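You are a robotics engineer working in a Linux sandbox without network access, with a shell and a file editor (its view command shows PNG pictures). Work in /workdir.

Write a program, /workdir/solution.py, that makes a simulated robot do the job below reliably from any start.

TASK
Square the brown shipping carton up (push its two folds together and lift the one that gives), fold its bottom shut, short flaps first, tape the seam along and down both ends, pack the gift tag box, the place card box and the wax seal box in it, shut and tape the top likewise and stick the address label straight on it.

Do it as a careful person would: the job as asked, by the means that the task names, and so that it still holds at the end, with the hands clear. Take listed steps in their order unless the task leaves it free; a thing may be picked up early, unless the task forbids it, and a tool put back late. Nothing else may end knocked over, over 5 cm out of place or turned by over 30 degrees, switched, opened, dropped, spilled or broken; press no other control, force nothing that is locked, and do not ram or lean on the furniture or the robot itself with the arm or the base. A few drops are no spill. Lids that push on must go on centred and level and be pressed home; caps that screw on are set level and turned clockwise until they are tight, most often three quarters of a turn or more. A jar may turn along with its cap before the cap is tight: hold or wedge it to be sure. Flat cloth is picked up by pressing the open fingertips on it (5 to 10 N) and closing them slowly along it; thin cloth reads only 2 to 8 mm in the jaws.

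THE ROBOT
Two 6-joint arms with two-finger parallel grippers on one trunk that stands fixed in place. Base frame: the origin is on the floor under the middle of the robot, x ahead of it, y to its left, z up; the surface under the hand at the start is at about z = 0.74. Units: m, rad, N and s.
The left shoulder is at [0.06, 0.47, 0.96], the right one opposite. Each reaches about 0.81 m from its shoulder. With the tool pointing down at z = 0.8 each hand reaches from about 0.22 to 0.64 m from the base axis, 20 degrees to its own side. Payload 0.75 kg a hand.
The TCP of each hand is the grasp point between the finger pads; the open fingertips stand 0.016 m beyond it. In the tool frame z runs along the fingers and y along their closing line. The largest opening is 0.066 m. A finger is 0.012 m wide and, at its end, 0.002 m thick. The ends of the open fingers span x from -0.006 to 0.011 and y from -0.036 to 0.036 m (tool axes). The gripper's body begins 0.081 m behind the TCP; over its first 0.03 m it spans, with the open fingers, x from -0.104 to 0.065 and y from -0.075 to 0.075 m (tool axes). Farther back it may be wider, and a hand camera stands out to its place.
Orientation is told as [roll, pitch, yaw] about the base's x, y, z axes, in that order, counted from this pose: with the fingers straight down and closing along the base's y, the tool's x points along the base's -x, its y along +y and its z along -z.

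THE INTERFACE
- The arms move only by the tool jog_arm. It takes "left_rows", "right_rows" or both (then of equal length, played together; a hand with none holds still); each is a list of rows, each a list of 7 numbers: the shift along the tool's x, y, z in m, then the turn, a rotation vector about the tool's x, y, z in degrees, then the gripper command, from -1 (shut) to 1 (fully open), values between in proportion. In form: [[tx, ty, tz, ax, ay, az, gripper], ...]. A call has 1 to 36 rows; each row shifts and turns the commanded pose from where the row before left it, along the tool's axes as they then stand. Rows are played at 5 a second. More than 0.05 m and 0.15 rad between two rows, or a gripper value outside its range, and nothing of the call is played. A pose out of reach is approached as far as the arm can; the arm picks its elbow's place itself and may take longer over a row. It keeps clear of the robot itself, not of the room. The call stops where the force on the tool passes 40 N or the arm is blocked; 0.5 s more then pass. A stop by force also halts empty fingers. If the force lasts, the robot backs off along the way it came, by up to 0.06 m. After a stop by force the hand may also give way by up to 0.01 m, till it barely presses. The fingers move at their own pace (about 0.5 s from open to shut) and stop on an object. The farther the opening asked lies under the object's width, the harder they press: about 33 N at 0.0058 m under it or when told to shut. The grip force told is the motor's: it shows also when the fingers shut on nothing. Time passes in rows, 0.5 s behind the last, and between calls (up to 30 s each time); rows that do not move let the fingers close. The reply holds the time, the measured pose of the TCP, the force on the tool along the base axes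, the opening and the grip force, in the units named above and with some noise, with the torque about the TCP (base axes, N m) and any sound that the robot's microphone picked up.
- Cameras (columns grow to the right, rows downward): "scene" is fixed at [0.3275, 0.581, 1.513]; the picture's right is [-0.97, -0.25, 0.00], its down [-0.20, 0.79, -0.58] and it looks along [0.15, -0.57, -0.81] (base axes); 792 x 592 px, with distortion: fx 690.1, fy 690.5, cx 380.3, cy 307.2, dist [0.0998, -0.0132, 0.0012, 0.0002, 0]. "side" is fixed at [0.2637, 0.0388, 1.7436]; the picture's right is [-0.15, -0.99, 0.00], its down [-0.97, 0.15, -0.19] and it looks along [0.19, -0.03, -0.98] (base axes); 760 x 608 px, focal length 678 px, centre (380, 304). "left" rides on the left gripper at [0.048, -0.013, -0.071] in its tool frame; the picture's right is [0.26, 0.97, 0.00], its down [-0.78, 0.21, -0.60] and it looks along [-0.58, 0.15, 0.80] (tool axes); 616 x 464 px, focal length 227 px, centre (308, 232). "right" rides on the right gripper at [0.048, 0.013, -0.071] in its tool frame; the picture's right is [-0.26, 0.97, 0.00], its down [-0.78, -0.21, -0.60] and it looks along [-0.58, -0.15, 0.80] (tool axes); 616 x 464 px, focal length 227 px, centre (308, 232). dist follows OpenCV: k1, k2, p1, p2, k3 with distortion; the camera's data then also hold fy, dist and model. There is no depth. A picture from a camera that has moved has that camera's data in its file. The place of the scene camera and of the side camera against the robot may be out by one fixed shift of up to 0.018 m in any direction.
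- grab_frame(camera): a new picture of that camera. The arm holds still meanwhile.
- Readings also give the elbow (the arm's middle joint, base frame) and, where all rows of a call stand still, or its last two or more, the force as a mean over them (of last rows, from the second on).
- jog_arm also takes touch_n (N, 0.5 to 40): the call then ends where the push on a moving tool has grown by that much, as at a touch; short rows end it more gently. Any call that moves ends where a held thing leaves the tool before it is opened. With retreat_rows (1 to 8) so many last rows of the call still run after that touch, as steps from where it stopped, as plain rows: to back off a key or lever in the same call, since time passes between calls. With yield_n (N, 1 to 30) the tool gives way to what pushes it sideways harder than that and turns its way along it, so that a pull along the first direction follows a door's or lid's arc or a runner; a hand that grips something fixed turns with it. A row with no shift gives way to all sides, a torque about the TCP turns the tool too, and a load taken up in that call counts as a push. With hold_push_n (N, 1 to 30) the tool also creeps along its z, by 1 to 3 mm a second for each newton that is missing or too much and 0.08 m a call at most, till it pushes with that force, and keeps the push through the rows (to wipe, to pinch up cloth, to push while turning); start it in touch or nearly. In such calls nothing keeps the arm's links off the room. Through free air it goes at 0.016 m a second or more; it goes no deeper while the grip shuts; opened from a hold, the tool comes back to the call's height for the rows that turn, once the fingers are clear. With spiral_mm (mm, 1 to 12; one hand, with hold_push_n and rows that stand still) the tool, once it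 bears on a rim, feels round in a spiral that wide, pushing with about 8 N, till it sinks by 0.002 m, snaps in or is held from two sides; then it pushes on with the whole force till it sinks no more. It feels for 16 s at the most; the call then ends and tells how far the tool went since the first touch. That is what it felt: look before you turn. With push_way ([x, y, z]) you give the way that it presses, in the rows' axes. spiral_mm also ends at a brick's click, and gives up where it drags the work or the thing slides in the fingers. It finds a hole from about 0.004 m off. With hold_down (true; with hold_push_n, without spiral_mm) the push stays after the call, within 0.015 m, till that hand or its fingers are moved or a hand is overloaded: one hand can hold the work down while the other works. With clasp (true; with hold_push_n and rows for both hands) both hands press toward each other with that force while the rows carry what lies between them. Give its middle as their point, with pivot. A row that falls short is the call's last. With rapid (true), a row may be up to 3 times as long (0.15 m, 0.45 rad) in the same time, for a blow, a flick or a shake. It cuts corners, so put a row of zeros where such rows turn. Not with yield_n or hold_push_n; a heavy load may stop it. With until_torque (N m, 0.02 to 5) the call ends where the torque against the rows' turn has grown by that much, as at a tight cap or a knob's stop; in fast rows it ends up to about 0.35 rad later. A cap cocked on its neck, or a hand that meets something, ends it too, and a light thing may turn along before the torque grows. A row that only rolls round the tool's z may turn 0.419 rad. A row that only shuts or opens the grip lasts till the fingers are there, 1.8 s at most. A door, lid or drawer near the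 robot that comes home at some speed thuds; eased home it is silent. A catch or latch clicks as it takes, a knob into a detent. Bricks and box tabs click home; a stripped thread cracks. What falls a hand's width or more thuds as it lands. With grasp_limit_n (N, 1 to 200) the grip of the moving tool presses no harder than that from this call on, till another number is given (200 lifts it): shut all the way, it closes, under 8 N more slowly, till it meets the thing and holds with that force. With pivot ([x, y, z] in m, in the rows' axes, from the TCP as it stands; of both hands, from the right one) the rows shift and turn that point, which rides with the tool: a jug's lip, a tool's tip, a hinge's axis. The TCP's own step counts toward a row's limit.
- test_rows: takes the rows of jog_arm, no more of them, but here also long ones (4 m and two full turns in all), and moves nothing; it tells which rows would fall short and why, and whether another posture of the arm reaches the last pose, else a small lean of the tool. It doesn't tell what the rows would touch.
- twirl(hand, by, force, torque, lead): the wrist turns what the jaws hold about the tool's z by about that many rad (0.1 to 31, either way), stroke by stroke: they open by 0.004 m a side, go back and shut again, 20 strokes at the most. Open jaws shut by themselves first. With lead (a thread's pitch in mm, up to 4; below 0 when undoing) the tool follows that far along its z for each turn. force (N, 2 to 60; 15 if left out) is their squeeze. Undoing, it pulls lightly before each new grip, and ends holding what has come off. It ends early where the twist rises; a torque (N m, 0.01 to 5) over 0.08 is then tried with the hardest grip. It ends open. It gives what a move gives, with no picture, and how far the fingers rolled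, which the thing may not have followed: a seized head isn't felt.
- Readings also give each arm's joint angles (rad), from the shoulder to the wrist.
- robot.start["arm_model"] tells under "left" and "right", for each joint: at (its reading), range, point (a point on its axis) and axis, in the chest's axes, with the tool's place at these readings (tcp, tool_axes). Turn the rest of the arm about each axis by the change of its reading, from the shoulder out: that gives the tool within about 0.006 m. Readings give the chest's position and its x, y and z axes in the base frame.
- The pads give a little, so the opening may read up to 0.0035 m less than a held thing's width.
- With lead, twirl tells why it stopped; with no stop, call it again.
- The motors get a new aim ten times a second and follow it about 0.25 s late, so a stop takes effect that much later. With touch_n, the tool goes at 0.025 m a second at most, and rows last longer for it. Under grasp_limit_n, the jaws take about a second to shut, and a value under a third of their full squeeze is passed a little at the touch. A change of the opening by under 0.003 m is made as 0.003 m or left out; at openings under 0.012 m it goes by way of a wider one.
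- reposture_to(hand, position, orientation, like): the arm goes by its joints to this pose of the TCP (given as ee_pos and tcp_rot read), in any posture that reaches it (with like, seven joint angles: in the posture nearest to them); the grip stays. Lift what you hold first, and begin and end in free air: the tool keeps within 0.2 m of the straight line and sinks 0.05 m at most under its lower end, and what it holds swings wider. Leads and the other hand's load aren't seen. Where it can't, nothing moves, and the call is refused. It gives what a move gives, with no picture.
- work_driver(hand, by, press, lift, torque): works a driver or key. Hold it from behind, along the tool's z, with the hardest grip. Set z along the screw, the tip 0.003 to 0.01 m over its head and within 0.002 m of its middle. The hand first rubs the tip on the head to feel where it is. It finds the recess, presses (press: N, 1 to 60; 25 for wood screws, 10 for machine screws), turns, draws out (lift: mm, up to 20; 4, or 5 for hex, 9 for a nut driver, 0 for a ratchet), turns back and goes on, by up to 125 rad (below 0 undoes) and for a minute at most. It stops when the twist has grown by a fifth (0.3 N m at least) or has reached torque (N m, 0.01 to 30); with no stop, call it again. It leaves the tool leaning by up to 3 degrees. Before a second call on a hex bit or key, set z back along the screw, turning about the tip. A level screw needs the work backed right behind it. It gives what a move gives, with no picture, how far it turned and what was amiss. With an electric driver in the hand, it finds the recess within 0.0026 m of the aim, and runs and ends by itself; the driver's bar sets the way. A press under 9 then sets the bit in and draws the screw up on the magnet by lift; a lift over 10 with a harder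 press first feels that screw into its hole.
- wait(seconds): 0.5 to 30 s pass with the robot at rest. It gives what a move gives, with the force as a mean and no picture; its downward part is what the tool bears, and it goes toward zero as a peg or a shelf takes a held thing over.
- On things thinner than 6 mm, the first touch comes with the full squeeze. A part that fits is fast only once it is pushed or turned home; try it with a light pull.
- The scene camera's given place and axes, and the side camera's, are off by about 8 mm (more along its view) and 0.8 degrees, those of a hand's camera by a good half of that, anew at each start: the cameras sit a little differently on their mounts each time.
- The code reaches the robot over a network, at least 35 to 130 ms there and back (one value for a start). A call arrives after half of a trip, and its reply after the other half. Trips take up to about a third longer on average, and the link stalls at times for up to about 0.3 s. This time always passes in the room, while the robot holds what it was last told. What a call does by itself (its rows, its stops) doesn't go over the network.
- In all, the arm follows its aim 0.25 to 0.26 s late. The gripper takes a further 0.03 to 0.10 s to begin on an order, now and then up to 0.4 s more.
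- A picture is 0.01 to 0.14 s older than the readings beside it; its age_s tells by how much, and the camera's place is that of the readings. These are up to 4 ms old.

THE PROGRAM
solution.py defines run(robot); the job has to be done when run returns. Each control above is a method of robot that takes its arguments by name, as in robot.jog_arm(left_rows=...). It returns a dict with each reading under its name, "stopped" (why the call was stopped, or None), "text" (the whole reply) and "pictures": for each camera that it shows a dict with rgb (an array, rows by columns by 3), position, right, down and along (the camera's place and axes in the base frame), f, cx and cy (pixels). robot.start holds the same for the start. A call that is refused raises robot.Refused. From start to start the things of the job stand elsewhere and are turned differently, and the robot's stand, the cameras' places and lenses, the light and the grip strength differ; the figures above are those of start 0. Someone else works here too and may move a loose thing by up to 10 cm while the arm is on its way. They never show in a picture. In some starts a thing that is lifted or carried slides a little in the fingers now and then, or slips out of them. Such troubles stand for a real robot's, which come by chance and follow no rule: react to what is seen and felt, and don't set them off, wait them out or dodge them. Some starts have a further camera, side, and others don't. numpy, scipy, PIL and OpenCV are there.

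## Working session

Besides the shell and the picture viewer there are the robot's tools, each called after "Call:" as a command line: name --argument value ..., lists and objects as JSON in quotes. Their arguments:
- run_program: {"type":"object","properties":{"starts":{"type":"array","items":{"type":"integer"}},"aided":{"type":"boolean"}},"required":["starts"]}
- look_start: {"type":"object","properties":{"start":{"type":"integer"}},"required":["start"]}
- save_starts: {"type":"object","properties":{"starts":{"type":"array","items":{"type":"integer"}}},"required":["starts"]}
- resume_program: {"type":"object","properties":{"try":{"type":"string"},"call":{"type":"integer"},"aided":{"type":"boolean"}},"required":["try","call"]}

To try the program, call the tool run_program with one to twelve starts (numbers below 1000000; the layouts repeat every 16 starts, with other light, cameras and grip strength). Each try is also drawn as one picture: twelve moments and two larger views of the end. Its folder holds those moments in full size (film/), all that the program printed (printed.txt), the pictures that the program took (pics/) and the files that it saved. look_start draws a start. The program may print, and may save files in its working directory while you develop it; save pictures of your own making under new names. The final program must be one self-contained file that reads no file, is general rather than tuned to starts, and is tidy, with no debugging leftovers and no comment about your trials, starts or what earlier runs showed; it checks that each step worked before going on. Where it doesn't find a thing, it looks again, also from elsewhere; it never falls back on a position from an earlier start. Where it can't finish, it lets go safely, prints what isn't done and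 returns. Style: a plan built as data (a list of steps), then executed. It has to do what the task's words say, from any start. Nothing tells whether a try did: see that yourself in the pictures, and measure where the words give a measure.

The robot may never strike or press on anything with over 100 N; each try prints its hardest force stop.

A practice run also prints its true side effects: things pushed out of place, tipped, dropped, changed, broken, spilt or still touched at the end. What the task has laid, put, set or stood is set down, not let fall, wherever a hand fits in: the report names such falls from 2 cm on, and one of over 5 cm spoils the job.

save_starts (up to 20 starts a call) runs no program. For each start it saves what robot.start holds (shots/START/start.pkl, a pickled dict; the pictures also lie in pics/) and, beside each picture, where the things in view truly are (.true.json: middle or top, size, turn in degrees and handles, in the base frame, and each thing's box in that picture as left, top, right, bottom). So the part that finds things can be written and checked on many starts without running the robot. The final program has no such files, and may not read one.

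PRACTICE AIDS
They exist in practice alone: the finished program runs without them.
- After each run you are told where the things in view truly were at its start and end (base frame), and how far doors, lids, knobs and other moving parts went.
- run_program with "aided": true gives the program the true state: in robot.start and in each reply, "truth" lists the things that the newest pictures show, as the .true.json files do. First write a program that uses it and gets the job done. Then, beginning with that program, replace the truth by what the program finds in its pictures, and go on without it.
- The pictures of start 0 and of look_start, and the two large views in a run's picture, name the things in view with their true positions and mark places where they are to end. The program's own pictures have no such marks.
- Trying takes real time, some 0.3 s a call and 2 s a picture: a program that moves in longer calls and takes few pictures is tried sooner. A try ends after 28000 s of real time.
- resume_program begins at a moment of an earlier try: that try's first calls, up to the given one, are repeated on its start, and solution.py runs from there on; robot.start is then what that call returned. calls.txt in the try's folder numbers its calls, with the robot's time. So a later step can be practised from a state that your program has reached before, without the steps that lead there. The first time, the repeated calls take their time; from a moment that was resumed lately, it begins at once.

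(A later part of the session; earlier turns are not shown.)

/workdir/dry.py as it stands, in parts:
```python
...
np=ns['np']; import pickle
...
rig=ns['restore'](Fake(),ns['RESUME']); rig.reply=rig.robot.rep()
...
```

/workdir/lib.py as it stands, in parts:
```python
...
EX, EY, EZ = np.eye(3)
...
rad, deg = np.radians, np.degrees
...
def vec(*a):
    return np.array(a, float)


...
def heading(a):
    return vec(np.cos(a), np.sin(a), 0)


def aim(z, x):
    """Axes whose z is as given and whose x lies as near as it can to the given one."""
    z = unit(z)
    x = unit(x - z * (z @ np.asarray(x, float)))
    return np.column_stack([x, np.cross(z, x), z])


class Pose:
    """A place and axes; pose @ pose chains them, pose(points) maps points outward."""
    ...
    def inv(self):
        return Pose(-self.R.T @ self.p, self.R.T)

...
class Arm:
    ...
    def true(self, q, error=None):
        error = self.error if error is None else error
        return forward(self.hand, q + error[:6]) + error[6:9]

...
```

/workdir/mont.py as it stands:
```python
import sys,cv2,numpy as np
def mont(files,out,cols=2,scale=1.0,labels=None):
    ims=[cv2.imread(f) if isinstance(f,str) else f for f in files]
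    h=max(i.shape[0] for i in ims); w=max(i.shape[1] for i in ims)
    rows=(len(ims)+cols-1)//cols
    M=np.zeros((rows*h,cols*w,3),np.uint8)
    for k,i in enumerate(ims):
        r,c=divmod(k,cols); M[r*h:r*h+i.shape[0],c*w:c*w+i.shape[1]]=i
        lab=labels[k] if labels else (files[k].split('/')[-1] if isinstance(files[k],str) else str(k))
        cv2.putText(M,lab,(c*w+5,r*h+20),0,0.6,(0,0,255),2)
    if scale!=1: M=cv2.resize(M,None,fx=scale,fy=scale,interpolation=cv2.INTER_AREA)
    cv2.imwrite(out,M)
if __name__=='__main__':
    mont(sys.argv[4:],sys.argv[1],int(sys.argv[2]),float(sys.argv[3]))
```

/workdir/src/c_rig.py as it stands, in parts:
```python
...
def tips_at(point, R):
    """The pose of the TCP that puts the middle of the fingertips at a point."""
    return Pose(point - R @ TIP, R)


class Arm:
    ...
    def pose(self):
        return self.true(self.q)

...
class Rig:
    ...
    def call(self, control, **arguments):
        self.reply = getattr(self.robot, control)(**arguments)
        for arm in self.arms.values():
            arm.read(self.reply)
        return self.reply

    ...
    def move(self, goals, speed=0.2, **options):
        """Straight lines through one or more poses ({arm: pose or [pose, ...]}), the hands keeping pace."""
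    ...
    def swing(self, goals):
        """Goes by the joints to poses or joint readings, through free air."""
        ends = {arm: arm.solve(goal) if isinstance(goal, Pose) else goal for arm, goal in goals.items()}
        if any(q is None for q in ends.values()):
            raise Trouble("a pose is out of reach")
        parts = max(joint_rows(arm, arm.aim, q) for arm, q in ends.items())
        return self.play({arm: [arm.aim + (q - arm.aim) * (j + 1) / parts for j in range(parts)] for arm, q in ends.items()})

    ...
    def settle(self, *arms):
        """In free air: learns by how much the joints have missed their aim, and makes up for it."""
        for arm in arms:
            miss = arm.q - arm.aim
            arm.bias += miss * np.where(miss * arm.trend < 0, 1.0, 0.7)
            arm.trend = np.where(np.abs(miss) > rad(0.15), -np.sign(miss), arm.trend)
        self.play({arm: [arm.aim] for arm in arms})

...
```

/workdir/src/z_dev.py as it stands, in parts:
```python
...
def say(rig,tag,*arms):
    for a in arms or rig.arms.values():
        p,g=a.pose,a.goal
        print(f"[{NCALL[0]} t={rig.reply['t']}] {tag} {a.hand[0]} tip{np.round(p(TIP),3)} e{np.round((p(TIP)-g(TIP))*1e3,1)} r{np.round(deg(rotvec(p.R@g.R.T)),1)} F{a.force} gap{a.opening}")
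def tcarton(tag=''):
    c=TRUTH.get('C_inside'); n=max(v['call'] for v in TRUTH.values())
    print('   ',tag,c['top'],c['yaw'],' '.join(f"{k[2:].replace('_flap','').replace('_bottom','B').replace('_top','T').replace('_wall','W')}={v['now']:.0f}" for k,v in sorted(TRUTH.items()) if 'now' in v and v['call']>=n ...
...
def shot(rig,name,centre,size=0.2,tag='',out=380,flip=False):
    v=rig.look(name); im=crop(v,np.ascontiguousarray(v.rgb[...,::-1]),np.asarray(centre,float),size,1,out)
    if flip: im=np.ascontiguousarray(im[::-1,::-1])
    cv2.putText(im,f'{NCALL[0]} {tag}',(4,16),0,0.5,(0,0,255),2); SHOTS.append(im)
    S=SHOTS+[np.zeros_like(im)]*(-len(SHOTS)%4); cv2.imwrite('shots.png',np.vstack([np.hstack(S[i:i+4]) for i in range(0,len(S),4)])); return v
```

```bash
cd /workdir && cat src/z_dev.py src/d_models.py && cat runs/022_start15/solution.py | tail -50 && cat dry.py && cat last mk
```

```text
# ---- dev harness
import os, sys, pickle, time
np.set_printoptions(precision=4, suppress=True, linewidth=200)
LOG=[]; TRUTH={}; NCALL=[0]
def short(n): return n.replace('brown shipping carton','C').replace(' ','_')
class Spy:
    def __init__(s,robot): s._r=robot; s.start=robot.start; s.Refused=robot.Refused; s.rig=None; s.note(robot.start)
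    def note(s,rep):
        for t in rep.get('truth',[]): TRUTH[short(t['name'])]=dict(t,call=NCALL[0])
    def __getattr__(s,name):
        def f(**kw):
            rep=getattr(s._r,name)(**kw); NCALL[0]+=1; s.note(rep)
            if rep['stopped']: print(f'[{NCALL[0]}] STOP',rep['stopped'][:110])
            extra=[l for l in rep['text'].split('\n') if not l.startswith(('t:','left_','right_','chest','left joints','right joints','stopped','taken'))]
            if extra: print(f'[{NCALL[0]}]   >>',extra)
            LOG.append(dict(n=NCALL[0],name=name,kw={k:v for k,v in kw.items() if not k.endswith('_rows')},hands=[k[:-5] for k in kw if k.endswith('_rows')],
                rep={k:v for k,v in rep.items() if k!='pictures'},
                cams={k:{a:b for a,b in c.items() if a!='rgb'} for k,c in rep.get('pictures',{}).items()},
                arms={h:dict(aim=a.aim.copy(),trend=a.trend.copy(),bias=a.bias.copy(),cmd=(a.command.p,a.command.R),err=a.error.copy(),load=a.load,push=a.push.copy()) for h,a in s.rig.arms.items()} if s.rig else None))
            for k,c in rep.get('pictures',{}).items():
                os.makedirs('im',exist_ok=True); cv2.imwrite(f'im/{NCALL[0]:03d}_{k}.png',np.asarray(c['rgb'])[...,::-1])
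            return rep
        return f
def plain(o):
    if isinstance(o,Arm): return {'@':'ArmRef','hand':o.hand}
    if type(o).__name__ in globals() and hasattr(o,'__dict__'): return {'@':type(o).__name__,**{k:plain(v) for k,v in o.__dict__.items()}}
    if isinstance(o,dict): return {k:plain(v) for k,v in o.items()}
    if isinstance(o,(list,tuple)): return type(o)(plain(v) for v in o)
    return o
def unplain(o,rig=None):
    if isinstance(o,dict):
        if o.get('@')=='ArmRef': return rig.arms[o['hand']]
        if '@' in o:
            x=object.__new__(globals()[o['@']]); x.__dict__.update({k:unplain(v,rig) for k,v in o.items() if k!='@'}); return x
        return {k:unplain(v,rig) for k,v in o.items()}
    if isinstance(o,(list,tuple)): return type(o)(unplain(v,rig) for v in o)
    return o
def checkpoint(rig,name):
    st=dict(n=NCALL[0],truth=TRUTH,arms={h:plain(a.__dict__) for h,a in rig.arms.items()},rig=plain({k:v for k,v in rig.__dict__.items() if k not in('robot','reply','arms','left','right')}))
    pickle.dump(st,open(f'ck_{name}.pkl','wb')); print(f'== checkpoint {name} call {NCALL[0]} t={rig.reply.get("t")}')
def restore(robot,path):
    st=pickle.load(open(path,'rb')); rig=object.__new__(Rig); rig.robot=robot; rig.arms={}; rig.reply=robot.start if robot else {}
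    for h,d in st['arms'].items():
        a=object.__new__(Arm); a.point=TIP; a.__dict__.update(unplain(d)); rig.arms[h]=a
    rig.left,rig.right=rig.arms['left'],rig.arms['right']; rig.__dict__.update(unplain(st['rig'],rig)); NCALL[0]=st['n']; TRUTH.update(st['truth'])
    return rig
def say(rig,tag,*arms):
    for a in arms or rig.arms.values():
        p,g=a.pose,a.goal
        print(f"[{NCALL[0]} t={rig.reply['t']}] {tag} {a.hand[0]} tip{np.round(p(TIP),3)} e{np.round((p(TIP)-g(TIP))*1e3,1)} r{np.round(deg(rotvec(p.R@g.R.T)),1)} F{a.force} gap{a.opening}")
def tcarton(tag=''):
    c=TRUTH.get('C_inside'); n=max(v['call'] for v in TRUTH.values())
    print('   ',tag,c['top'],c['yaw'],' '.join(f"{k[2:].replace('_flap','').replace('_bottom','B').replace('_top','T').replace('_wall','W')}={v['now']:.0f}" for k,v in sorted(TRUTH.items()) if 'now' in v and v['call']>=n-1))
def draw(view,blocks,col=(255,0,0),k=1,im=None):
    if im is None: im=cv2.resize(view.rgb[...,::-1],None,fx=k,fy=k,interpolation=cv2.INTER_CUBIC)
    for pose,half in blocks:
        P=pose(CORNERS*half)
        if view.depth(P).min()<0.005: continue
        uv=np.int32(((view.project(P)+0.5)*k-0.5)*16)
        for i in range(8):
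            for j in range(i):
                if np.sum(CORNERS[i]!=CORNERS[j])==1: cv2.line(im,tuple(uv[i]),tuple(uv[j]),col,1,cv2.LINE_AA,4)
    return im
def crop(view,im,centre,size,k=1,out=480):
    uv=(view.project(centre)+0.5)*k; r=size/2*view.f[0]/view.depth(centre)*k
    M=np.array([[out/2/r,0,out/2-uv[0]*out/2/r],[0,out/2/r,out/2-uv[1]*out/2/r]])
    return cv2.warpAffine(im,M,(out,out),flags=cv2.INTER_CUBIC)
def snap(rig,*names):
    return [rig.look(n) for n in names or rig.fixed]
def run(robot):
    sys.stdout=open('out.txt','w',buffering=1)
    spy=Spy(robot)
    rig=restore(spy,RESUME) if RESUME else Rig(spy)
    spy.rig=rig
    try: main(rig)
    except Exception as e:
        import traceback; traceback.print_exc(file=sys.stdout)
    finally: pickle.dump(LOG,open('log.pkl','wb'))
RESUME=None
def ortho(view,origin,a,b,ra,rb,k=3000,grid=0.01):
    A=np.arange(ra[0],ra[1],1/k); B=np.arange(rb[1],rb[0],-1/k)
    P=origin+A[None,:,None]*a+B[:,None,None]*b
    uv=view.project(P).astype(np.float32); im=cv2.remap(np.ascontiguousarray(view.rgb[...,::-1]),uv[...,0],uv[...,1],cv2.INTER_CUBIC)
    if grid:
        ov=im.copy()
        for t in np.arange(np.ceil(ra[0]/grid),ra[1]/grid):
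            x=int((t*grid-ra[0])*k); cv2.line(ov,(x,0),(x,im.shape[0]),(255,0,0) if t%5 else (0,0,255),1)
            if t%2==0: cv2.putText(im,f'{t*grid*1000:.0f}',(x-12,12),0,0.4,(0,0,255)); cv2.putText(ov,f'{t*grid*1000:.0f}',(x-12,12),0,0.4,(0,0,255))
        for t in np.arange(np.ceil(rb[0]/grid),rb[1]/grid):
            y=int((rb[1]-t*grid)*k); cv2.line(ov,(0,y),(im.shape[1],y),(255,0,0) if t%5 else (0,0,255),1)
            if t%2==0: cv2.putText(im,f'{t*grid*1000:.0f}',(0,y+4),0,0.4,(0,0,255)); cv2.putText(ov,f'{t*grid*1000:.0f}',(0,y+4),0,0.4,(0,0,255))
        im=cv2.addWeighted(im,0.7,ov,0.3,0)
    return im

SHOTS=[]
def shot(rig,name,centre,size=0.2,tag='',out=380,flip=False):
    v=rig.look(name); im=crop(v,np.ascontiguousarray(v.rgb[...,::-1]),np.asarray(centre,float),size,1,out)
    if flip: im=np.ascontiguousarray(im[::-1,::-1])
    cv2.putText(im,f'{NCALL[0]} {tag}',(4,16),0,0.5,(0,0,255),2); SHOTS.append(im)
    S=SHOTS+[np.zeros_like(im)]*(-len(SHOTS)%4); cv2.imwrite('shots.png',np.vstack([np.hstack(S[i:i+4]) for i in range(0,len(S),4)])); return v
# ---------------------------------------------------------------- fitting block models to pictures

CORNERS = np.array([[x, y, z] for x in (-1, 1) for y in (-1, 1) for z in (-1, 1)], float)


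def block_edges(half, step):
    """Points on a block's twelve edges, with each edge's direction and the normals of its two faces."""
    out = []
    for i in range(3):
        j, k = (i + 1) % 3, (i + 2) % 3
        count = int(2 * half[i] / step)
        for a in (-1, 1):
            for b in (-1, 1):
                for t in (np.arange(count) + 0.5) / max(count, 1) * 2 - 1:
                    e = np.eye(3)
                    out.append([t * half[i] * e[i] + a * half[j] * e[j] + b * half[k] * e[k], e[i], a * e[j], b * e[k]])
    return np.array(out)


def silhouette(view, blocks):
    mask = np.zeros(view.rgb.shape[:2], np.uint8)
    for pose, half in blocks:
        corners = pose(CORNERS * half)
        if view.depth(corners).min() > 0.005:
            hull = cv2.convexHull(np.int32(np.clip(view.project(corners), -4000, 4000) * 16))
            cv2.fillConvexPoly(mask, hull, 1, shift=4)
    return mask


def edge_marks(view, points, along, outward, reach, gate):
    """Which edge points are found in the picture, where, and the normal there. gate(inner, outer) tells by colour."""
    uv, n, _ = view.across(points, along, outward)
    d, f, seen = view.profile(uv, n, reach + 2.5, view.stack)
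    good = gate(f[:, :-10, :3], f[:, 10:, :3]) & seen[:, :-10] & seen[:, 10:]
    slope = norm(f[:, 6:-4, 3:] - f[:, 4:-6, 3:], axis=-1)
    off, height = peak(d[5:-5], slope * good / (1 + (d[5:-5] / (1.5 * reach)) ** 2))
    return height > 5, uv + off[:, None] * n, n


def fit_blocks(views, model, x0, spread, gate, reaches=(0.02, 0.01, 0.005, 0.003), step=0.008):
    """Fits the outline of model(x), a list of (pose, half sizes), to the views. Returns x, its spread and its support."""
    edges = [block_edges(half, step) for _, half in model(x0)]
    x, marks, fit = np.array(x0, float), [], None

    def points(x):
        return np.vstack([pose(e[:, 0]) for (pose, _), e in zip(model(x), edges)])

    def misses(x):
        at = points(x)
        return np.concatenate([((view.project(at[index]) - uv) * n).sum(1) / px for view, index, uv, n, px in marks])

    for reach in reaches:
        blocks, at, marks, offered = model(x), points(x), [], 0
        along, n1, n2 = (np.vstack([e[:, k] @ pose.R.T for (pose, _), e in zip(blocks, edges)]) for k in (1, 2, 3))
        for view in views:
            ray = at - view.pose.p
            index = np.flatnonzero(((ray * n1).sum(1) * (ray * n2).sum(1) < 0) & (view.depth(at) > 0.03)
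                                   & view.inside(view.project(at), 4))
            if len(index) == 0:
                continue
            uv, n, _ = view.across(at[index], along[index], (n1 + n2)[index])
            mask = silhouette(view, blocks)
            index = index[(view.sample(uv + 2 * n, mask) == 0) & (view.sample(uv + 4 * n, mask) == 0)]
            if len(index) == 0:
                continue
            px = float(np.clip(round(reach * view.f[0] / np.median(view.depth(at[index]))), 2, 30))
            found, uv, n = edge_marks(view, at[index], along[index], (n1 + n2)[index], px, gate)
            marks.append((view, index[found], uv[found], n[found], max(0.6, px / 5)))
            offered += len(index)
        if sum(len(m[1]) for m in marks) < 8:
            return np.array(x0, float), np.array(spread, float), 0.0
        fit = least_squares(lambda y: np.r_[0.6 * soften(misses(x0 + y * spread)), y], (x - x0) / spread, max_nfev=15)
        x = x0 + fit.x * spread
    return x, np.sqrt(np.diag(np.linalg.inv(fit.jac.T @ fit.jac))) * spread, np.sum(np.abs(misses(x)) < 1.5) / offered


def is_card(f):
    return (f[..., 1] < -0.05) & (f[..., 1] > -0.33) & (f[..., 2] > 0.08) & (f[..., 2] - f[..., 1] > 0.2)


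def is_tape(f):
    return (f[..., 2] > 0.5) & (f[..., 1] < -0.12) & (f[..., 2] > -1.25 * f[..., 1])


def is_robot(f):
    return (f[..., 0] < -0.75) & (np.abs(f[..., 1]) < 0.13) & (np.abs(f[..., 2]) < 0.15)


def card_edge(inner, outer):
    return ((is_card(inner) | is_tape(inner)) & ~is_robot(outer)
            & ((outer[..., 2] - outer[..., 1] < 0.16) | ((outer[..., 1] < -0.36) & ~is_tape(outer))))


# ---------------------------------------------------------------- the carton

LENGTH, WIDTH, HEIGHT, CARD, FLAP = 0.21, 0.15, 0.091, 0.0035, 0.076
WALLS = ("front", "right", "back", "left")


def carton_blocks(pose, shear, flaps):
    """The carton's walls and flaps. Its frame lies in the middle of the front wall's inner face: x toward the right
    wall, y toward the top, z into the carton. shear is 90 degrees when square; flaps[end][wall], bottom first, is 0
    for a flap in line with its wall and 90 degrees for a shut one."""
    side = WIDTH * vec(np.cos(shear), 0, np.sin(shear))
    corners = [-LENGTH / 2 * EX, LENGTH / 2 * EX, LENGTH / 2 * EX + side, -LENGTH / 2 * EX + side]
    blocks = []
    for k in range(4):
        a, b = corners[k], corners[(k + 1) % 4]
        x = unit(b - a)
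        z = np.cross(x, EY)
        wall = pose @ Pose((a + b) / 2 - CARD / 2 * z, np.column_stack([x, EY, z]))
        span, high = (LENGTH / 2, HEIGHT / 2) if k % 2 == 0 else (WIDTH / 2, HEIGHT / 2 - 0.004)
        blocks.append((wall, vec(span, high, CARD / 2)))
        for end, sign in enumerate((-1, 1)):
            flap = wall @ Pose(sign * high * EY, rot(sign * flaps[end][k] * EX)) @ Pose(sign * FLAP / 2 * EY)
            blocks.append((flap, vec(span - (0.002 if k % 2 == 0 else 0.005), FLAP / 2, CARD / 2)))
    return blocks


def colour_map(views, test, xs, ys, z):
    """The share of views in which a level plane shows that colour, less those in which it shows another."""
    grid = table_grid(xs, ys, z)
    score = np.zeros(grid.shape[:2], np.float32)
    for view in views:
        uv = view.project(grid)
        f = view.sample(uv, view.stack)[..., :3]
        score += np.where(test(f), 1.0, np.where(is_robot(f), 0.0, -1.0)) * view.inside(uv) / len(views)
    return grid, score


def best_rectangle(grid, score, size, yaws):
    """The place and yaw of the rectangle that covers the most score."""
    cell, best = grid[1, 0, 0] - grid[0, 0, 0], (-np.inf, None, None)
    r = int(norm(size) / 2 / cell) + 1
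    offsets = table_grid(np.arange(-r, r + 1) * cell, np.arange(-r, r + 1) * cell, 0)
    for yaw in yaws:
        kernel = (np.abs(offsets @ rot(yaw * EZ))[..., :2] < np.asarray(size) / 2).all(-1).astype(np.float32)
        cover = cv2.filter2D(score, -1, kernel / kernel.sum(), borderType=cv2.BORDER_CONSTANT)
        if cover.max() > best[0]:
            best = (cover.max(), grid[np.unravel_index(cover.argmax(), cover.shape)], yaw)
    return best


def lying(x):
    """The carton's frame when it lies on its front wall at x[:2], turned by x[2]."""
    return Pose(vec(x[0], x[1], TABLE + CARD), rot(x[2] * EZ))


def find_flat(views, mat):
    grid, score = colour_map(views, is_card, mat[0] + np.arange(-0.3, 0.22, 0.005), mat[1] + np.arange(-0.4, 0.4, 0.005), TABLE + 0.01)
    _, middle, yaw = best_rectangle(grid, score, (LENGTH + WIDTH, HEIGHT + 2 * FLAP), rad(np.arange(-150, -29, 4)))
    x0 = np.r_[(middle - WIDTH / 2 * heading(yaw))[:2], yaw]
    return fit_blocks(views, lambda x: carton_blocks(lying(x), rad(2), np.zeros((2, 4))), x0, vec(0.02, 0.02, 0.1), card_edge)


    finally: pickle.dump(LOG,open('log.pkl','wb'))
RESUME=None
def ortho(view,origin,a,b,ra,rb,k=3000,grid=0.01):
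    A=np.arange(ra[0],ra[1],1/k); B=np.arange(rb[1],rb[0],-1/k)
    P=origin+A[None,:,None]*a+B[:,None,None]*b
    uv=view.project(P).astype(np.float32); im=cv2.remap(np.ascontiguousarray(view.rgb[...,::-1]),uv[...,0],uv[...,1],cv2.INTER_CUBIC)
    if grid:
        ov=im.copy()
        for t in np.arange(np.ceil(ra[0]/grid),ra[1]/grid):
            x=int((t*grid-ra[0])*k); cv2.line(ov,(x,0),(x,im.shape[0]),(255,0,0) if t%5 else (0,0,255),1)
            if t%2==0: cv2.putText(im,f'{t*grid*1000:.0f}',(x-12,12),0,0.4,(0,0,255)); cv2.putText(ov,f'{t*grid*1000:.0f}',(x-12,12),0,0.4,(0,0,255))
        for t in np.arange(np.ceil(rb[0]/grid),rb[1]/grid):
            y=int((rb[1]-t*grid)*k); cv2.line(ov,(0,y),(im.shape[1],y),(255,0,0) if t%5 else (0,0,255),1)
            if t%2==0: cv2.putText(im,f'{t*grid*1000:.0f}',(0,y+4),0,0.4,(0,0,255)); cv2.putText(ov,f'{t*grid*1000:.0f}',(0,y+4),0,0.4,(0,0,255))
        im=cv2.addWeighted(im,0.7,ov,0.3,0)
    return im
RESUME='/workdir/runs/017_start15/ck_cal.pkl'
def main(rig):
    L,R=rig.left,rig.right
    C=lying(rig.flat); u,v=C.R[:,0],C.R[:,1]; o=vec(*C.p[:2],TABLE)
    def tilt(d,t): return d*np.sin(rad(t))-EZ*np.cos(rad(t))
    def at(p,R,E): return Pose(p-R@E,R)
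    EP,EM=vec(0.004,0,0.016),vec(-0.001,0,0.016)
    def RL(t): return aim(tilt(v,t),-u)
    def RR(t): return aim(tilt(-u,t),u)
    pl=o+0.025*u-0.13*v; pr=o+0.262*u-0.03*v
    L.grip=-1; R.grip=-1; T=43
    rig.swing({L:at(pl+0.08*EZ,RL(T),EP),R:at(pr+0.08*EZ,RR(14),EM)})
    rig.move({L:at(pl+0.02*EZ,RL(T),EP),R:at(pr+0.02*EZ,RR(14),EM)}); rig.settle(L,R); say(rig,'above')
    rig.move({L:at(pl+0.008*EZ,RL(T),EP),R:at(pr+0.004*EZ,RR(14),EM)},0.05); say(rig,'down'); snap(rig,'side'); tcarton()
    def th(): return TRUTH['C_left_wall']['now']
    rig.move({L:at(pl+0.016*v+0.008*EZ,RL(T),EP)},0.02); say(rig,'wedge',L); tcarton(); snap(rig,'left','side')
    L.push=-8*EZ+1.5*v
    rig.move({L:at(pl+0.016*v+0.005*EZ,RL(T),EP)},0.02); say(rig,'press',L); tcarton(); snap(rig,'left','side')
    def arc(t,r=0.148): return o+(0.106+r*np.cos(rad(t)))*u+(r*np.sin(rad(t))-0.002)*EZ-0.03*v
    R.push=-3*u
    for t in (2,8,18,30,45,60):
        rig.move({R:at(arc(t),RR(14+t*0.8),EM)},0.05); say(rig,f'lift{t}',R); tcarton(th())
        if th()<t-12: snap(rig,'left','scene','side'); return
    def arc2(t,r=0.135): return o+0.105*u+0.0035*EZ+r*(np.cos(rad(t))*u+np.sin(rad(t))*EZ)+0.004*(np.sin(rad(t))*u-np.cos(rad(t))*EZ)-0.03*v
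    R.push=-1*u
    snap(rig,'scene','side')
    checkpoint(rig,'sq')
    for top in (70,90,110,130,150):
        rig.move({R:[at(arc2(t),RR(60),TIP) for t in range(70,top+1,10)]},0.08); say(rig,f'to{top}',R); tcarton(th())
        if th()<30: return
        if top in (90,130): snap(rig,'scene','side')
        for t in range(top-10,30,-10):
            rig.move({R:at(arc2(t),RR(60),TIP)},0.1); print('  back',t,th())
            if th()>t+12: break
# kinematic dry run of solution.py (RESUME runs only): arms reach their aim exactly
import sys,os,io
os.makedirs('/tmp/dry',exist_ok=True)
ns={}; exec(compile(open('/workdir/solution.py').read(),'solution.py','exec'),ns); os.chdir('/tmp/dry')
np=ns['np']; import pickle
START=pickle.load(open('/workdir/shots/15/start.pkl','rb'))
class Fake:
    start=START; Refused=Exception; t=0
    def rep(s,pics={}):
        r=dict(stopped=None,text='',t=round(s.t,1),pictures=pics)
        for h,a in rig.arms.items():
            p=ns['forward'](h,a.aim); r[h+'_ee_pos']=p.p; r[h+'_tcp_rot']=ns['Rotation'].from_matrix(p.R@ns['DOWN']).as_euler('xyz')
            r[h+'_joint angles']=np.insert(a.aim,2,0); r[h+'_finger_gap']=0.02; r[h+'_wrist_force']=[0,0,0]; r[h+'_wrist_torque']=[0,0,0]; r[h+'_grip_force']=0
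        return r
    def jog_arm(s,**k): s.t+=0.6+0.2*len(k.get('left_rows') or k.get('right_rows')); return s.rep()
    def wait(s,seconds): s.t+=seconds; return s.rep()
    def reposture_to(s,**k): return s.rep()
    def grab_frame(s,camera): return s.rep({camera:START['pictures'][camera]})
rig=ns['restore'](Fake(),ns['RESUME']); rig.reply=rig.robot.rep()
out=sys.stdout
if '-v' not in sys.argv: sys.stdout=io.StringIO()
try: ns['main'](rig); print('dry ok, t=',rig.robot.t,file=out)
except Exception:
    import traceback; print(''.join(traceback.format_exc().splitlines(True)[3:])[-900:],file=out)
#!/bin/bash
cd /workdir; for d in $(ls -d runs/* | tail -${1:-1}); do echo "## $d"; cut -c1-${W:-200} $d/out.txt; cp $d/shots.png v/s.png 2>/dev/null; done
#!/bin/bash
cd /workdir; cat src/[a-y]_*.py src/z_dev.py > lib.py; cat lib.py "$@" > solution.py; python3 -m py_compile solution.py
```

View /workdir/start0/pics/000_scene.png

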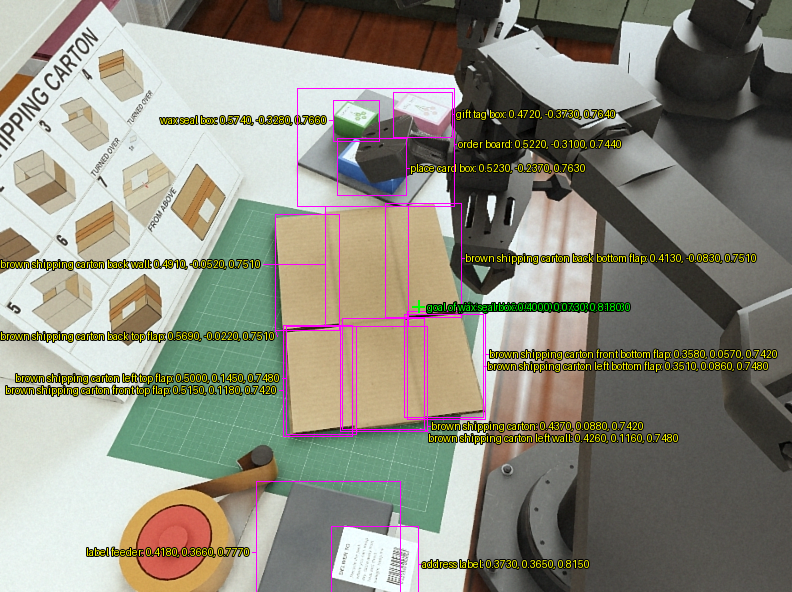

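View /workdir/v/s.png

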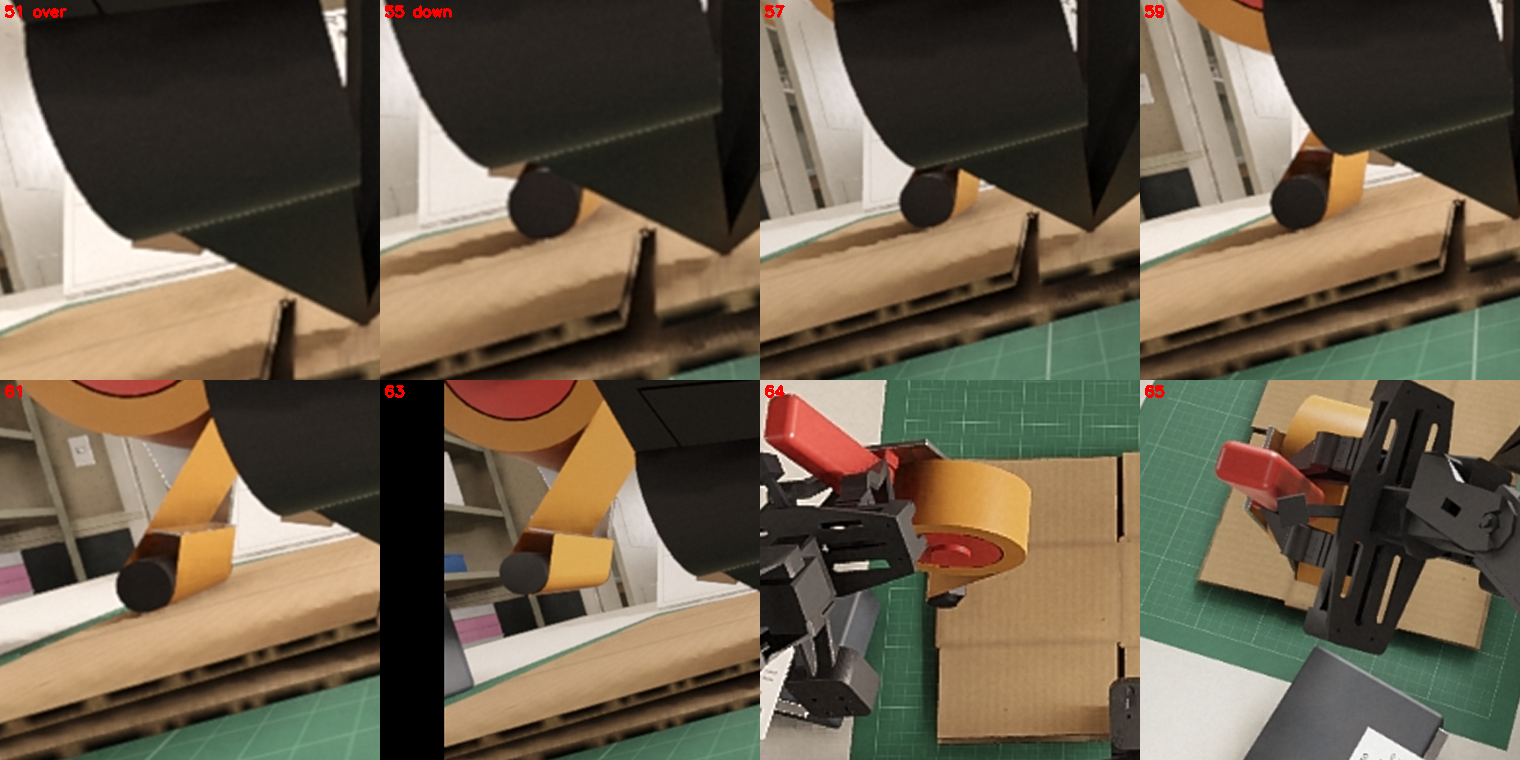

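```bash
cd /workdir && ./last; ls runs/028_start15 runs/028_start15/im; cat runs/028_start15/printed.txt | head -30; ls runs
```

```text
## runs/028_start15
[47 t=57.8] hold r tip[ 0.391 -0.034  0.757] e[0.9 5.8 7. ] r[ 0.9 -0.9  0.4] F[-1.6 -4.8 15.4] gap0.0
[50 t=61.9] over l tip[0.505 0.05  0.973] e[-0.5 -2.2 -1.4] r[ 0.2 -0.1 -0.6] F[ 1.1 -1.8 -1. ] gap0.0217
   gun over [-5. -2. -0.] -93.0 89 roller [0.4895 0.0186 0.7949] q [ 0.92  0.43  1.48 -0.85  0.63 -1.5 ] [0.4, -0.05, 0.1]
[54 t=66.5] down l tip[0.506 0.05  0.943] e[ 0.  -1.5  1.7] r[-0.5 -0.3 -0.4] F[-3.3  3.5  8.4] gap0.0217
   gun down [-5. -2.  0.] -92.0 89 roller [0.4907 0.0172 0.7654] q [ 0.92  0.47  1.53 -0.97  0.57 -1.36] [-0.07, -0.15, -0.07]
[56 t=67.9] y0.015 l tip[0.505 0.065 0.942] e[-0.5 -1.9  1.1] r[-0.8  0.1  0.2] F[ 7.  -9.5  1.9] gap0.0217
   gun  [-5. -3. -0.] -93.0 89 roller [0.4893 0.0304 0.7651] q [ 0.9   0.43  1.59 -0.98  0.55 -1.34] [-0.08, -0.07, 0.19]
[58 t=69.7] y0.04 l tip[0.504 0.09  0.941] e[-1.2 -1.8  0. ] r[-0.9  0.2  0.1] F[ 6.2 -8.8  0.5] gap0.0217
   gun  [-5. -3.  1.] -93.0 89 roller [0.4882 0.0553 0.7641] q [ 0.86  0.38  1.69 -1.02  0.5  -1.31] [-0.03, -0.08, 0.2]
[60 t=71.9] y0.08 l tip[0.505 0.131 0.94 ] e[-0.9 -1.  -1.5] r[-0.8  0.5  0.1] F[ 6.4 -9.3  0.9] gap0.0217
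   gun  [-5. -3.  0.] -94.0 89 roller [0.4877 0.0966 0.7626] q [ 0.8   0.3   1.82 -1.08  0.42 -1.27] [-0.04, -0.02, 0.22]
== checkpoint laid call 61 t=71.9
[62 t=74.0] lifted l tip[0.505 0.153 0.979] e[-0.   1.2 -4.9] r[ 0.4  0.5 -0. ] F[ 4.6 -3.1 -9.1] gap0.0217
   gun  [-5. -2.  1.] -94.0 89 roller [0.4883 0.1224 0.8015] q [ 0.76  0.19  1.82 -0.87  0.47 -1.55] [0.21, 0.06, 0.02]
     [0.443, 0.032, 0.818] -87.0 backB=1 backT=0 backW=178 frontB=0 frontT=0 leftB=0 leftT=0 leftW=2 rightB=-0
['gift_tag_box', 'place_card_box', 'wax_seal_box', 'address_label', 'red_tape_gun', 'label_feeder', 'order_board', 'carton_leaflet']
runs/028_start15:
calls.txt
ck_laid.pkl
film
film.png
im
log.pkl
out.txt
pics
printed.txt
shots.png
solution.py

runs/028_start15/im:
051_right.png
055_right.png
057_right.png
059_right.png
061_right.png
063_right.png
064_side.png
065_scene.png
002_start8
003_start15
004_start8
005_start8
006_start8
007_start13
007_start15
007_start8
008_start8
009_start8
010_start8
011_start8
012_start8
013_start8
014_start8
015_start8
016_start8
017_start15
018_start15
019_start15
020_start15
021_start15
022_start15
023_start15
024_start15
025_start15
026_start15
027_start15
028_start15
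```

```bash
cd /workdir && cat > e.py <<'EOF'
RESUME='/workdir/runs/025_start15/ck_gun.pkl'
ROLLER=vec(0.106,-0.060,0)
def main(rig):
    L,R=rig.left,rig.right; H=rig.H+vec(0,0,0.0025)
    def roller(): return (L.pose@H.inv())(ROLLER)
    def tg(tag): g=TRUTH['red_tape_gun']; print('   gun',tag,np.round((np.array(g['centre'])-(L.pose@H.inv())((-0.035,-0.014,0)))*1e3),g['yaw'],g['tilt'],'roller',np.round(roller(),4),'q',np.round(L.q,2),rig.reply['left_wrist_torque'])
    def gun(p,phi,t=EY):
        a=-(np.cos(rad(phi))*t+np.sin(rad(phi))*EZ); c=np.cross(EZ,t)
        Rg=np.column_stack([a,np.cross(c,a),c]); return Pose(p-Rg@ROLLER,Rg)@H
    R.grip=1
    RR=aim(heading(rad(5))*np.cos(rad(42))-EZ*np.sin(rad(42)),-EZ)
    L.load=(0.4,L.load[1]); L.point=H.inv()(ROLLER)
    z=0.754+0.0125
    rig.swing({L:gun(vec(0.49,0.0,0.90),70)})
    # close-up
    for eye in (vec(0.39,-0.005,0.91),):
        Rt=aim(vec(1,0.15,-0.1),EZ); 
        T=Pose(eye-Rt@R.eye().p,Rt)
        RR2=aim(vec(1,0.1,-0.75),EZ); T=Pose(eye-RR2@R.eye().p,RR2)
    R.grip=-1
    p=vec(0.39,-0.07,0.752)
    rig.swing({R:tips_at(p+0.08*EZ,RR)}); rig.move({R:tips_at(p+0.005*EZ,RR)}); R.push=-10*EZ; rig.move({R:tips_at(p-0.002*EZ,RR)},0.05); say(rig,'hold',R)
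    for phi,y0,F,x in ((70,0.04,22,0.49),(105,0.04,12,0.49),(70,0.04,12,0.54)):
        rig.move({L:gun(vec(x,y0,z+0.05),phi)},0.15); rig.settle(L); say(rig,'over',L)
        rig.move({L:gun(vec(x,y0,z),phi)},0.05); L.push=-F*EZ
        rig.move({L:gun(vec(x,y0,z-0.005),phi)},0.01); rig.call('wait',seconds=1.5); say(rig,'down',L); shot(rig,'right',roller(),0.15,f'down{phi}',flip=True); tg('down')
        for y in (0.04,):
            rig.move({L:gun(vec(x,y0+y,z-0.005),phi)},0.03); say(rig,f'y{y}',L); shot(rig,'right',roller(),0.2,flip=True); tg('')
        L.push=0*EZ; rig.move({L:gun(vec(x,y0+y+0.01,z+0.03),phi)},0.05); say(rig,'lifted',L); shot(rig,'right',roller(),0.2,flip=True); tg('')
        shot(rig,'side',roller(),0.3); tcarton()
EOF
./mk e.py && python3 dry.py
```

```text
         ~~~~~~~~~~^^^^^
  File "solution.py", line 844, in main
    rig.move({L:gun(vec(x,y0,z+0.05),phi)},0.15); rig.settle(L); say(rig,'over',L)
    ~~~~~~~~^^^^^^^^^^^^^^^^^^^^^^^^^^^^^^^^^^^^
  File "solution.py", line 481, in move
    return self.follow(paths, **options)
           ~~~~~~~~~~~^^^^^^^^^^^^^^^^^^
  File "solution.py", line 461, in follow
    raise Trouble(f"the {arm.hand} hand can't reach {np.round(pose.p, 3)}")
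Trouble: the left hand can't reach [ 0.491 -0.038  0.988]
```

```bash
cd /workdir && sed -i 's/((70,0.04,22,0.49),(105,0.04,12,0.49),(70,0.04,12,0.54))/((70,0.04,22,0.49),(100,0.10,12,0.47))/' e.py && ./mk e.py && python3 dry.py
```

```text
dry ok, t= 28.0
```

Call:
resume_program --try "025_start15" --call 44 --aided true

```text
start 15: the program ran to its end; ended at 84 s after 26 calls; force stops 0; side effects: order back bottom is still touched; order gun is still touched; picture: runs/029_start15/film.png
truly, at the start (base frame, m): brown shipping carton middle [0.482, 0.034, 0.742], turned -87.0 degrees; gift tag box middle [0.605, -0.354, 0.764], turned -165.0 degrees; brown shipping carton inside top [0.443, 0.032, 0.818], turned -87.0 degrees; place card box middle [0.462, -0.381, 0.763], turned -165.0 degrees; wax seal box middle [0.513, -0.29, 0.766], turned -165.0 degrees; address label middle [0.383, 0.266, 0.815], turned -103.0 degrees; brown shipping carton left bottom flap middle [0.401, 0.06, 0.748], turned to 0.0 degrees (shut 90.0, open 0.0); brown shipping carton front bottom flap middle [0.399, 0.029, 0.742], turned to 0.0 degrees (shut 90.0, open 0.0); brown shipping carton left wall middle [0.481, 0.064, 0.748], turned to 2.0 degrees (shut 90.0, open 0.0); label feeder middle [0.427, 0.256, 0.777], turned -103.0 degrees; brown shipping carton back bottom flap middle [0.406, -0.12, 0.751], turned to 0.0 degrees (shut 90.0, open 0.0); brown shipping carton left top flap middle [0.561, 0.068, 0.748], turned to 0.0 degrees (shut 90.0, open 0.0); brown shipping carton front top flap middle [0.566, 0.038, 0.742], turned to 0.0 degrees (shut 90.0, open 0.0); brown shipping carton back wall middle [0.49, -0.116, 0.751], turned to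 178.0 degrees (shut 90.0, open 0.0); brown shipping carton back top flap middle [0.574, -0.112, 0.751], turned to 0.0 degrees (shut 90.0, open 0.0); red tape gun middle [0.58, 0.33, 0.769], turned -90.0 degrees
truly, at the end (base frame, m): brown shipping carton middle [0.482, 0.034, 0.742], turned -87.0 degrees; gift tag box middle [0.605, -0.354, 0.764], turned -165.0 degrees; brown shipping carton inside top [0.443, 0.032, 0.818], turned -87.0 degrees; place card box middle [0.462, -0.381, 0.763], turned -165.0 degrees; wax seal box middle [0.513, -0.29, 0.766], turned -165.0 degrees; address label middle [0.383, 0.266, 0.815], turned -103.0 degrees; brown shipping carton back bottom flap middle [0.406, -0.12, 0.75], turned to 0.6 degrees (shut 90.0, open 0.0); red tape gun middle [0.465, 0.079, 0.923], turned 103.0 degrees; brown shipping carton right bottom flap middle [0.411, -0.15, 0.744], turned to -0.1 degrees (shut 90.0, open 0.0); brown shipping carton front bottom flap middle [0.399, 0.029, 0.742], turned to 0.0 degrees (shut 90.0, open 0.0); brown shipping carton back wall middle [0.49, -0.116, 0.751], turned to 178.0 degrees (shut 90.0, open 0.0); brown shipping carton left bottom flap middle [0.401, 0.06, 0.748], turned to 0.0 degrees (shut 90.0, open 0.0); brown shipping carton left wall middle [0.481, 0.064, 0.748], turned to 2.0 degrees (shut 90.0, open 0.0); brown shipping carton back top flap middle [0.574, -0.112, 0.751], turned to 0.0 degrees (shut 90.0, open 0.0); brown shipping carton front top flap middle [0.566, 0.038, 0.742], turned to 0.0 degrees (shut 90.0, open 0.0); brown shipping carton left top flap middle [0.561, 0.068, 0.748], turned to -0.0 degrees (shut 90.0, open 0.0)
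truly, parts that move: brown shipping carton left bottom flap turns from 90 (shut) to 0 (open) degrees: 0 at the start, 0 to 0 on the way, 0 at the end; brown shipping carton front bottom flap turns from 90 (shut) to 0 (open) degrees: 0 at the start, 0 to 0 on the way, 0 at the end; brown shipping carton left wall turns from 90 (shut) to 0 (open) degrees: 2 at the start, 2 to 2 on the way, 2 at the end; brown shipping carton back bottom flap turns from 90 (shut) to 0 (open) degrees: 0 at the start, 0 to 0.6 on the way, 0.6 at the end; brown shipping carton left top flap turns from 90 (shut) to 0 (open) degrees: 0 at the start, 0 to 0 on the way, -0 at the end; brown shipping carton front top flap turns from 90 (shut) to 0 (open) degrees: 0 at the start, 0 to 0 on the way, 0 at the end; brown shipping carton back wall turns from 90 (shut) to 0 (open) degrees: 178 at the start, 178 to 178 on the way, 178 at the end; brown shipping carton back top flap turns from 90 (shut) to 0 (open) degrees: 0 at the start, 0 to 0 on the way, 0 at the end
```

```bash
cd /workdir && ./last
```

```text
## runs/029_start15
[48 t=59.9] hold r tip[ 0.392 -0.064  0.757] e[2.4 6.2 7.2] r[ 0.9 -0.7  0.2] F[-1.3 -4.2 16.9] gap0.0
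[50 t=62.2] over l tip[0.505 0.071 0.993] e[-0.3 -0.4 -1. ] r[ 0.3  0.  -0.2] F[ 7.6 -7.8 -7.3] gap0.0217
[53 t=67.2] down l tip[0.508 0.074 0.942] e[2.1 2.1 2.9] r[ 0.5 -0.6 -0.3] F[-0.6  0.2 19.4] gap0.0217
   gun down [-6. -2.  1.] -97.0 88 roller [0.4939 0.0438 0.764 ] q [ 0.89  0.42  1.61 -1.01  0.54 -1.34] [0.0, 0.14, 0.26]
[55 t=69.4] y0.04 l tip[0.502 0.109 0.94 ] e[-3.5 -2.7  0.8] r[-0.5  0.1 -0.2] F[ 4.8 -6.5  8.1] gap0.0217
   gun  [-5. -3.  1.] -96.0 88 roller [0.486  0.0757 0.7626] q [ 0.84  0.33  1.76 -1.07  0.46 -1.28] [-0.31, -0.03, 0.21]
[57 t=71.0] lifted l tip[0.504 0.121 0.976] e[-1.2 -0.5  1.6] r[-0.1 -0.1 -0.2] F[  1.9  -1.9 -10.1] gap0.0217
   gun  [-6. -3.  2.] -96.0 88 roller [0.4889 0.0894 0.7981] q [ 0.82  0.26  1.74 -0.91  0.5  -1.47] [0.03, -0.06, -0.19]
     [0.443, 0.032, 0.818] -87.0 backB=1 backT=0 backW=178 frontB=0 frontT=0 leftB=0 leftT=-0 leftW=2 rightB=-0
[61 t=74.2] over l tip[0.486 0.04  0.988] e[0.8 1.1 1.5] r[ 0.1 -0.1  0.2] F[-7.3 12.4 -5.4] gap0.0217
[64 t=79.4] down l tip[0.486 0.038 0.929] e[ 0.3 -0.1 -2.9] r[ 1.   0.3 -0.4] F[-2.2  3.3  8. ] gap0.0217
   gun down [-5. -3. -0.] 101.0 88 roller [0.47   0.1029 0.7597] q [ 1.05  0.69  1.17 -0.88  1.12 -1.83] [0.58, -0.07, -0.06]
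[66 t=81.7] y0.04 l tip[0.486 0.082 0.92 ] e[  0.4   3.3 -11.4] r[0.6 1.2 0.7] F[  7.2 -11.3  -3.3] gap0.0217
   gun  [-6. -2. -0.] 107.0 87 roller [0.4661 0.145  0.7512] q [ 1.    0.58  1.39 -0.91  1.03 -1.76] [0.42, 0.04, 0.08]
[68 t=83.3] lifted l tip[0.486 0.089 0.962] e[ 1.   0.4 -3.9] r[0.7 0.4 0.2] F[  1.5  -2.8 -10.4] gap0.0217
   gun  [-6. -2. -0.] 103.0 87 roller [0.4697 0.1524 0.7934] q [ 0.99  0.5   1.38 -0.89  1.07 -1.84] [-0.06, -0.13, -0.17]
     [0.443, 0.032, 0.818] -87.0 backB=1 backT=0 backW=178 frontB=0 frontT=0 leftB=0 leftT=-0 leftW=2 rightB=-0
```

View /workdir/v/s.png

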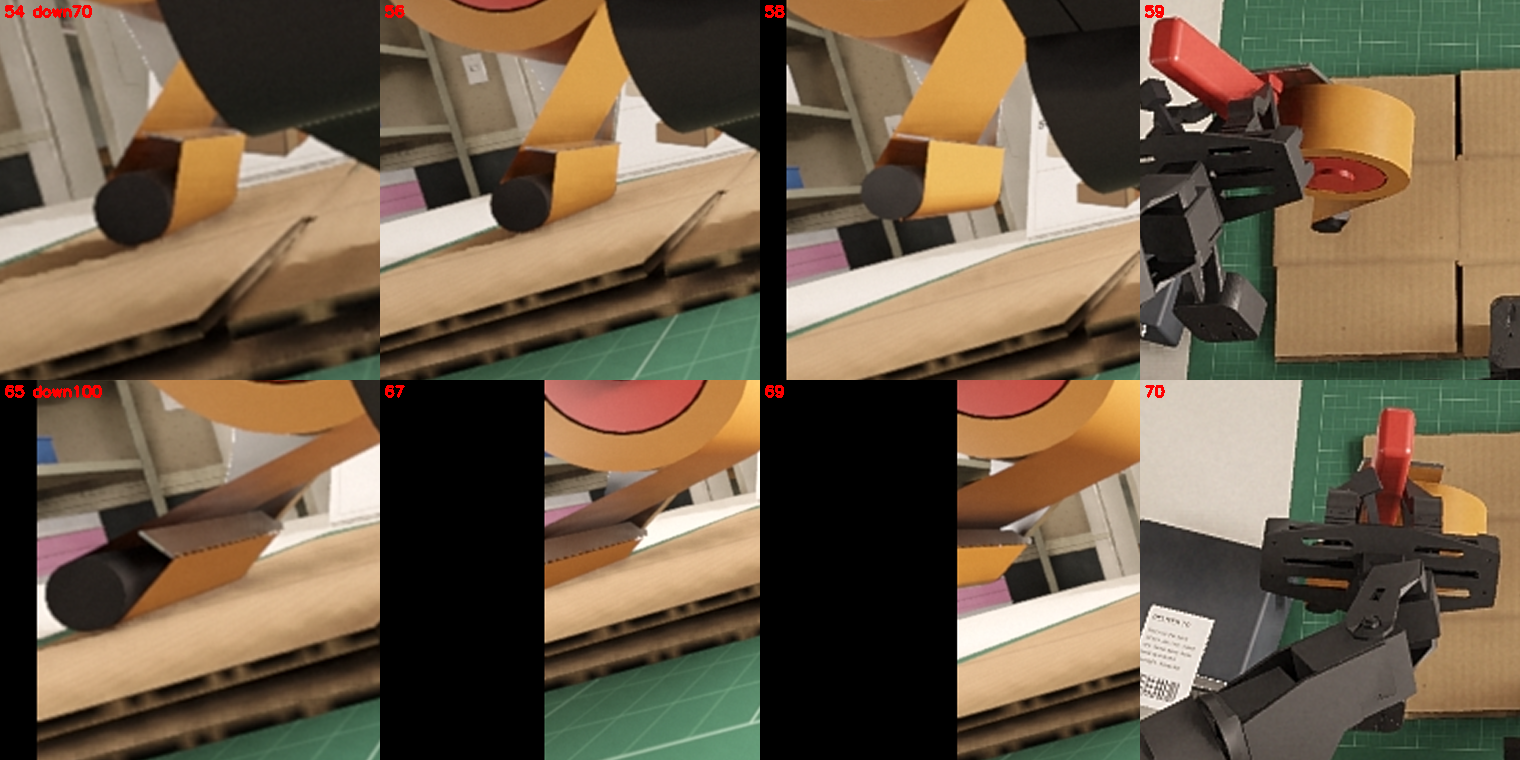

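```bash
cd /workdir; ls -t v | head -40; ls v | grep -i -E "post|leaf"
```

```text
s.png
a.png
o1.png
g6.png
g5.png
g4.png
g3.png
b.png
side1.png
side0.png
scene1.png
scene0.png
```

```bash
cd /workdir && cat > t.py <<'EOF'
from lib import *
import json
for s in range(16):
    for cam in ('scene','side'):
        T=json.load(open(f'shots/{s}/pics/000_{cam}.true.json'))
        for t in T['things']:
            if 'leaflet' in t['name']: print(s,cam,{k:v for k,v in t.items() if k!='name'})
EOF
python3 t.py | cut -c1-250 | head -40
```

```text
(no output)
```

```bash
cd /workdir && python3 mont.py v/a.png 4 0.45 $(for s in 0 1 2 3 4 5 6 7 8 9 10 11 12 13 14 15; do echo shots/$s/pics/000_scene.png; done)
```

```text
(no output)
```

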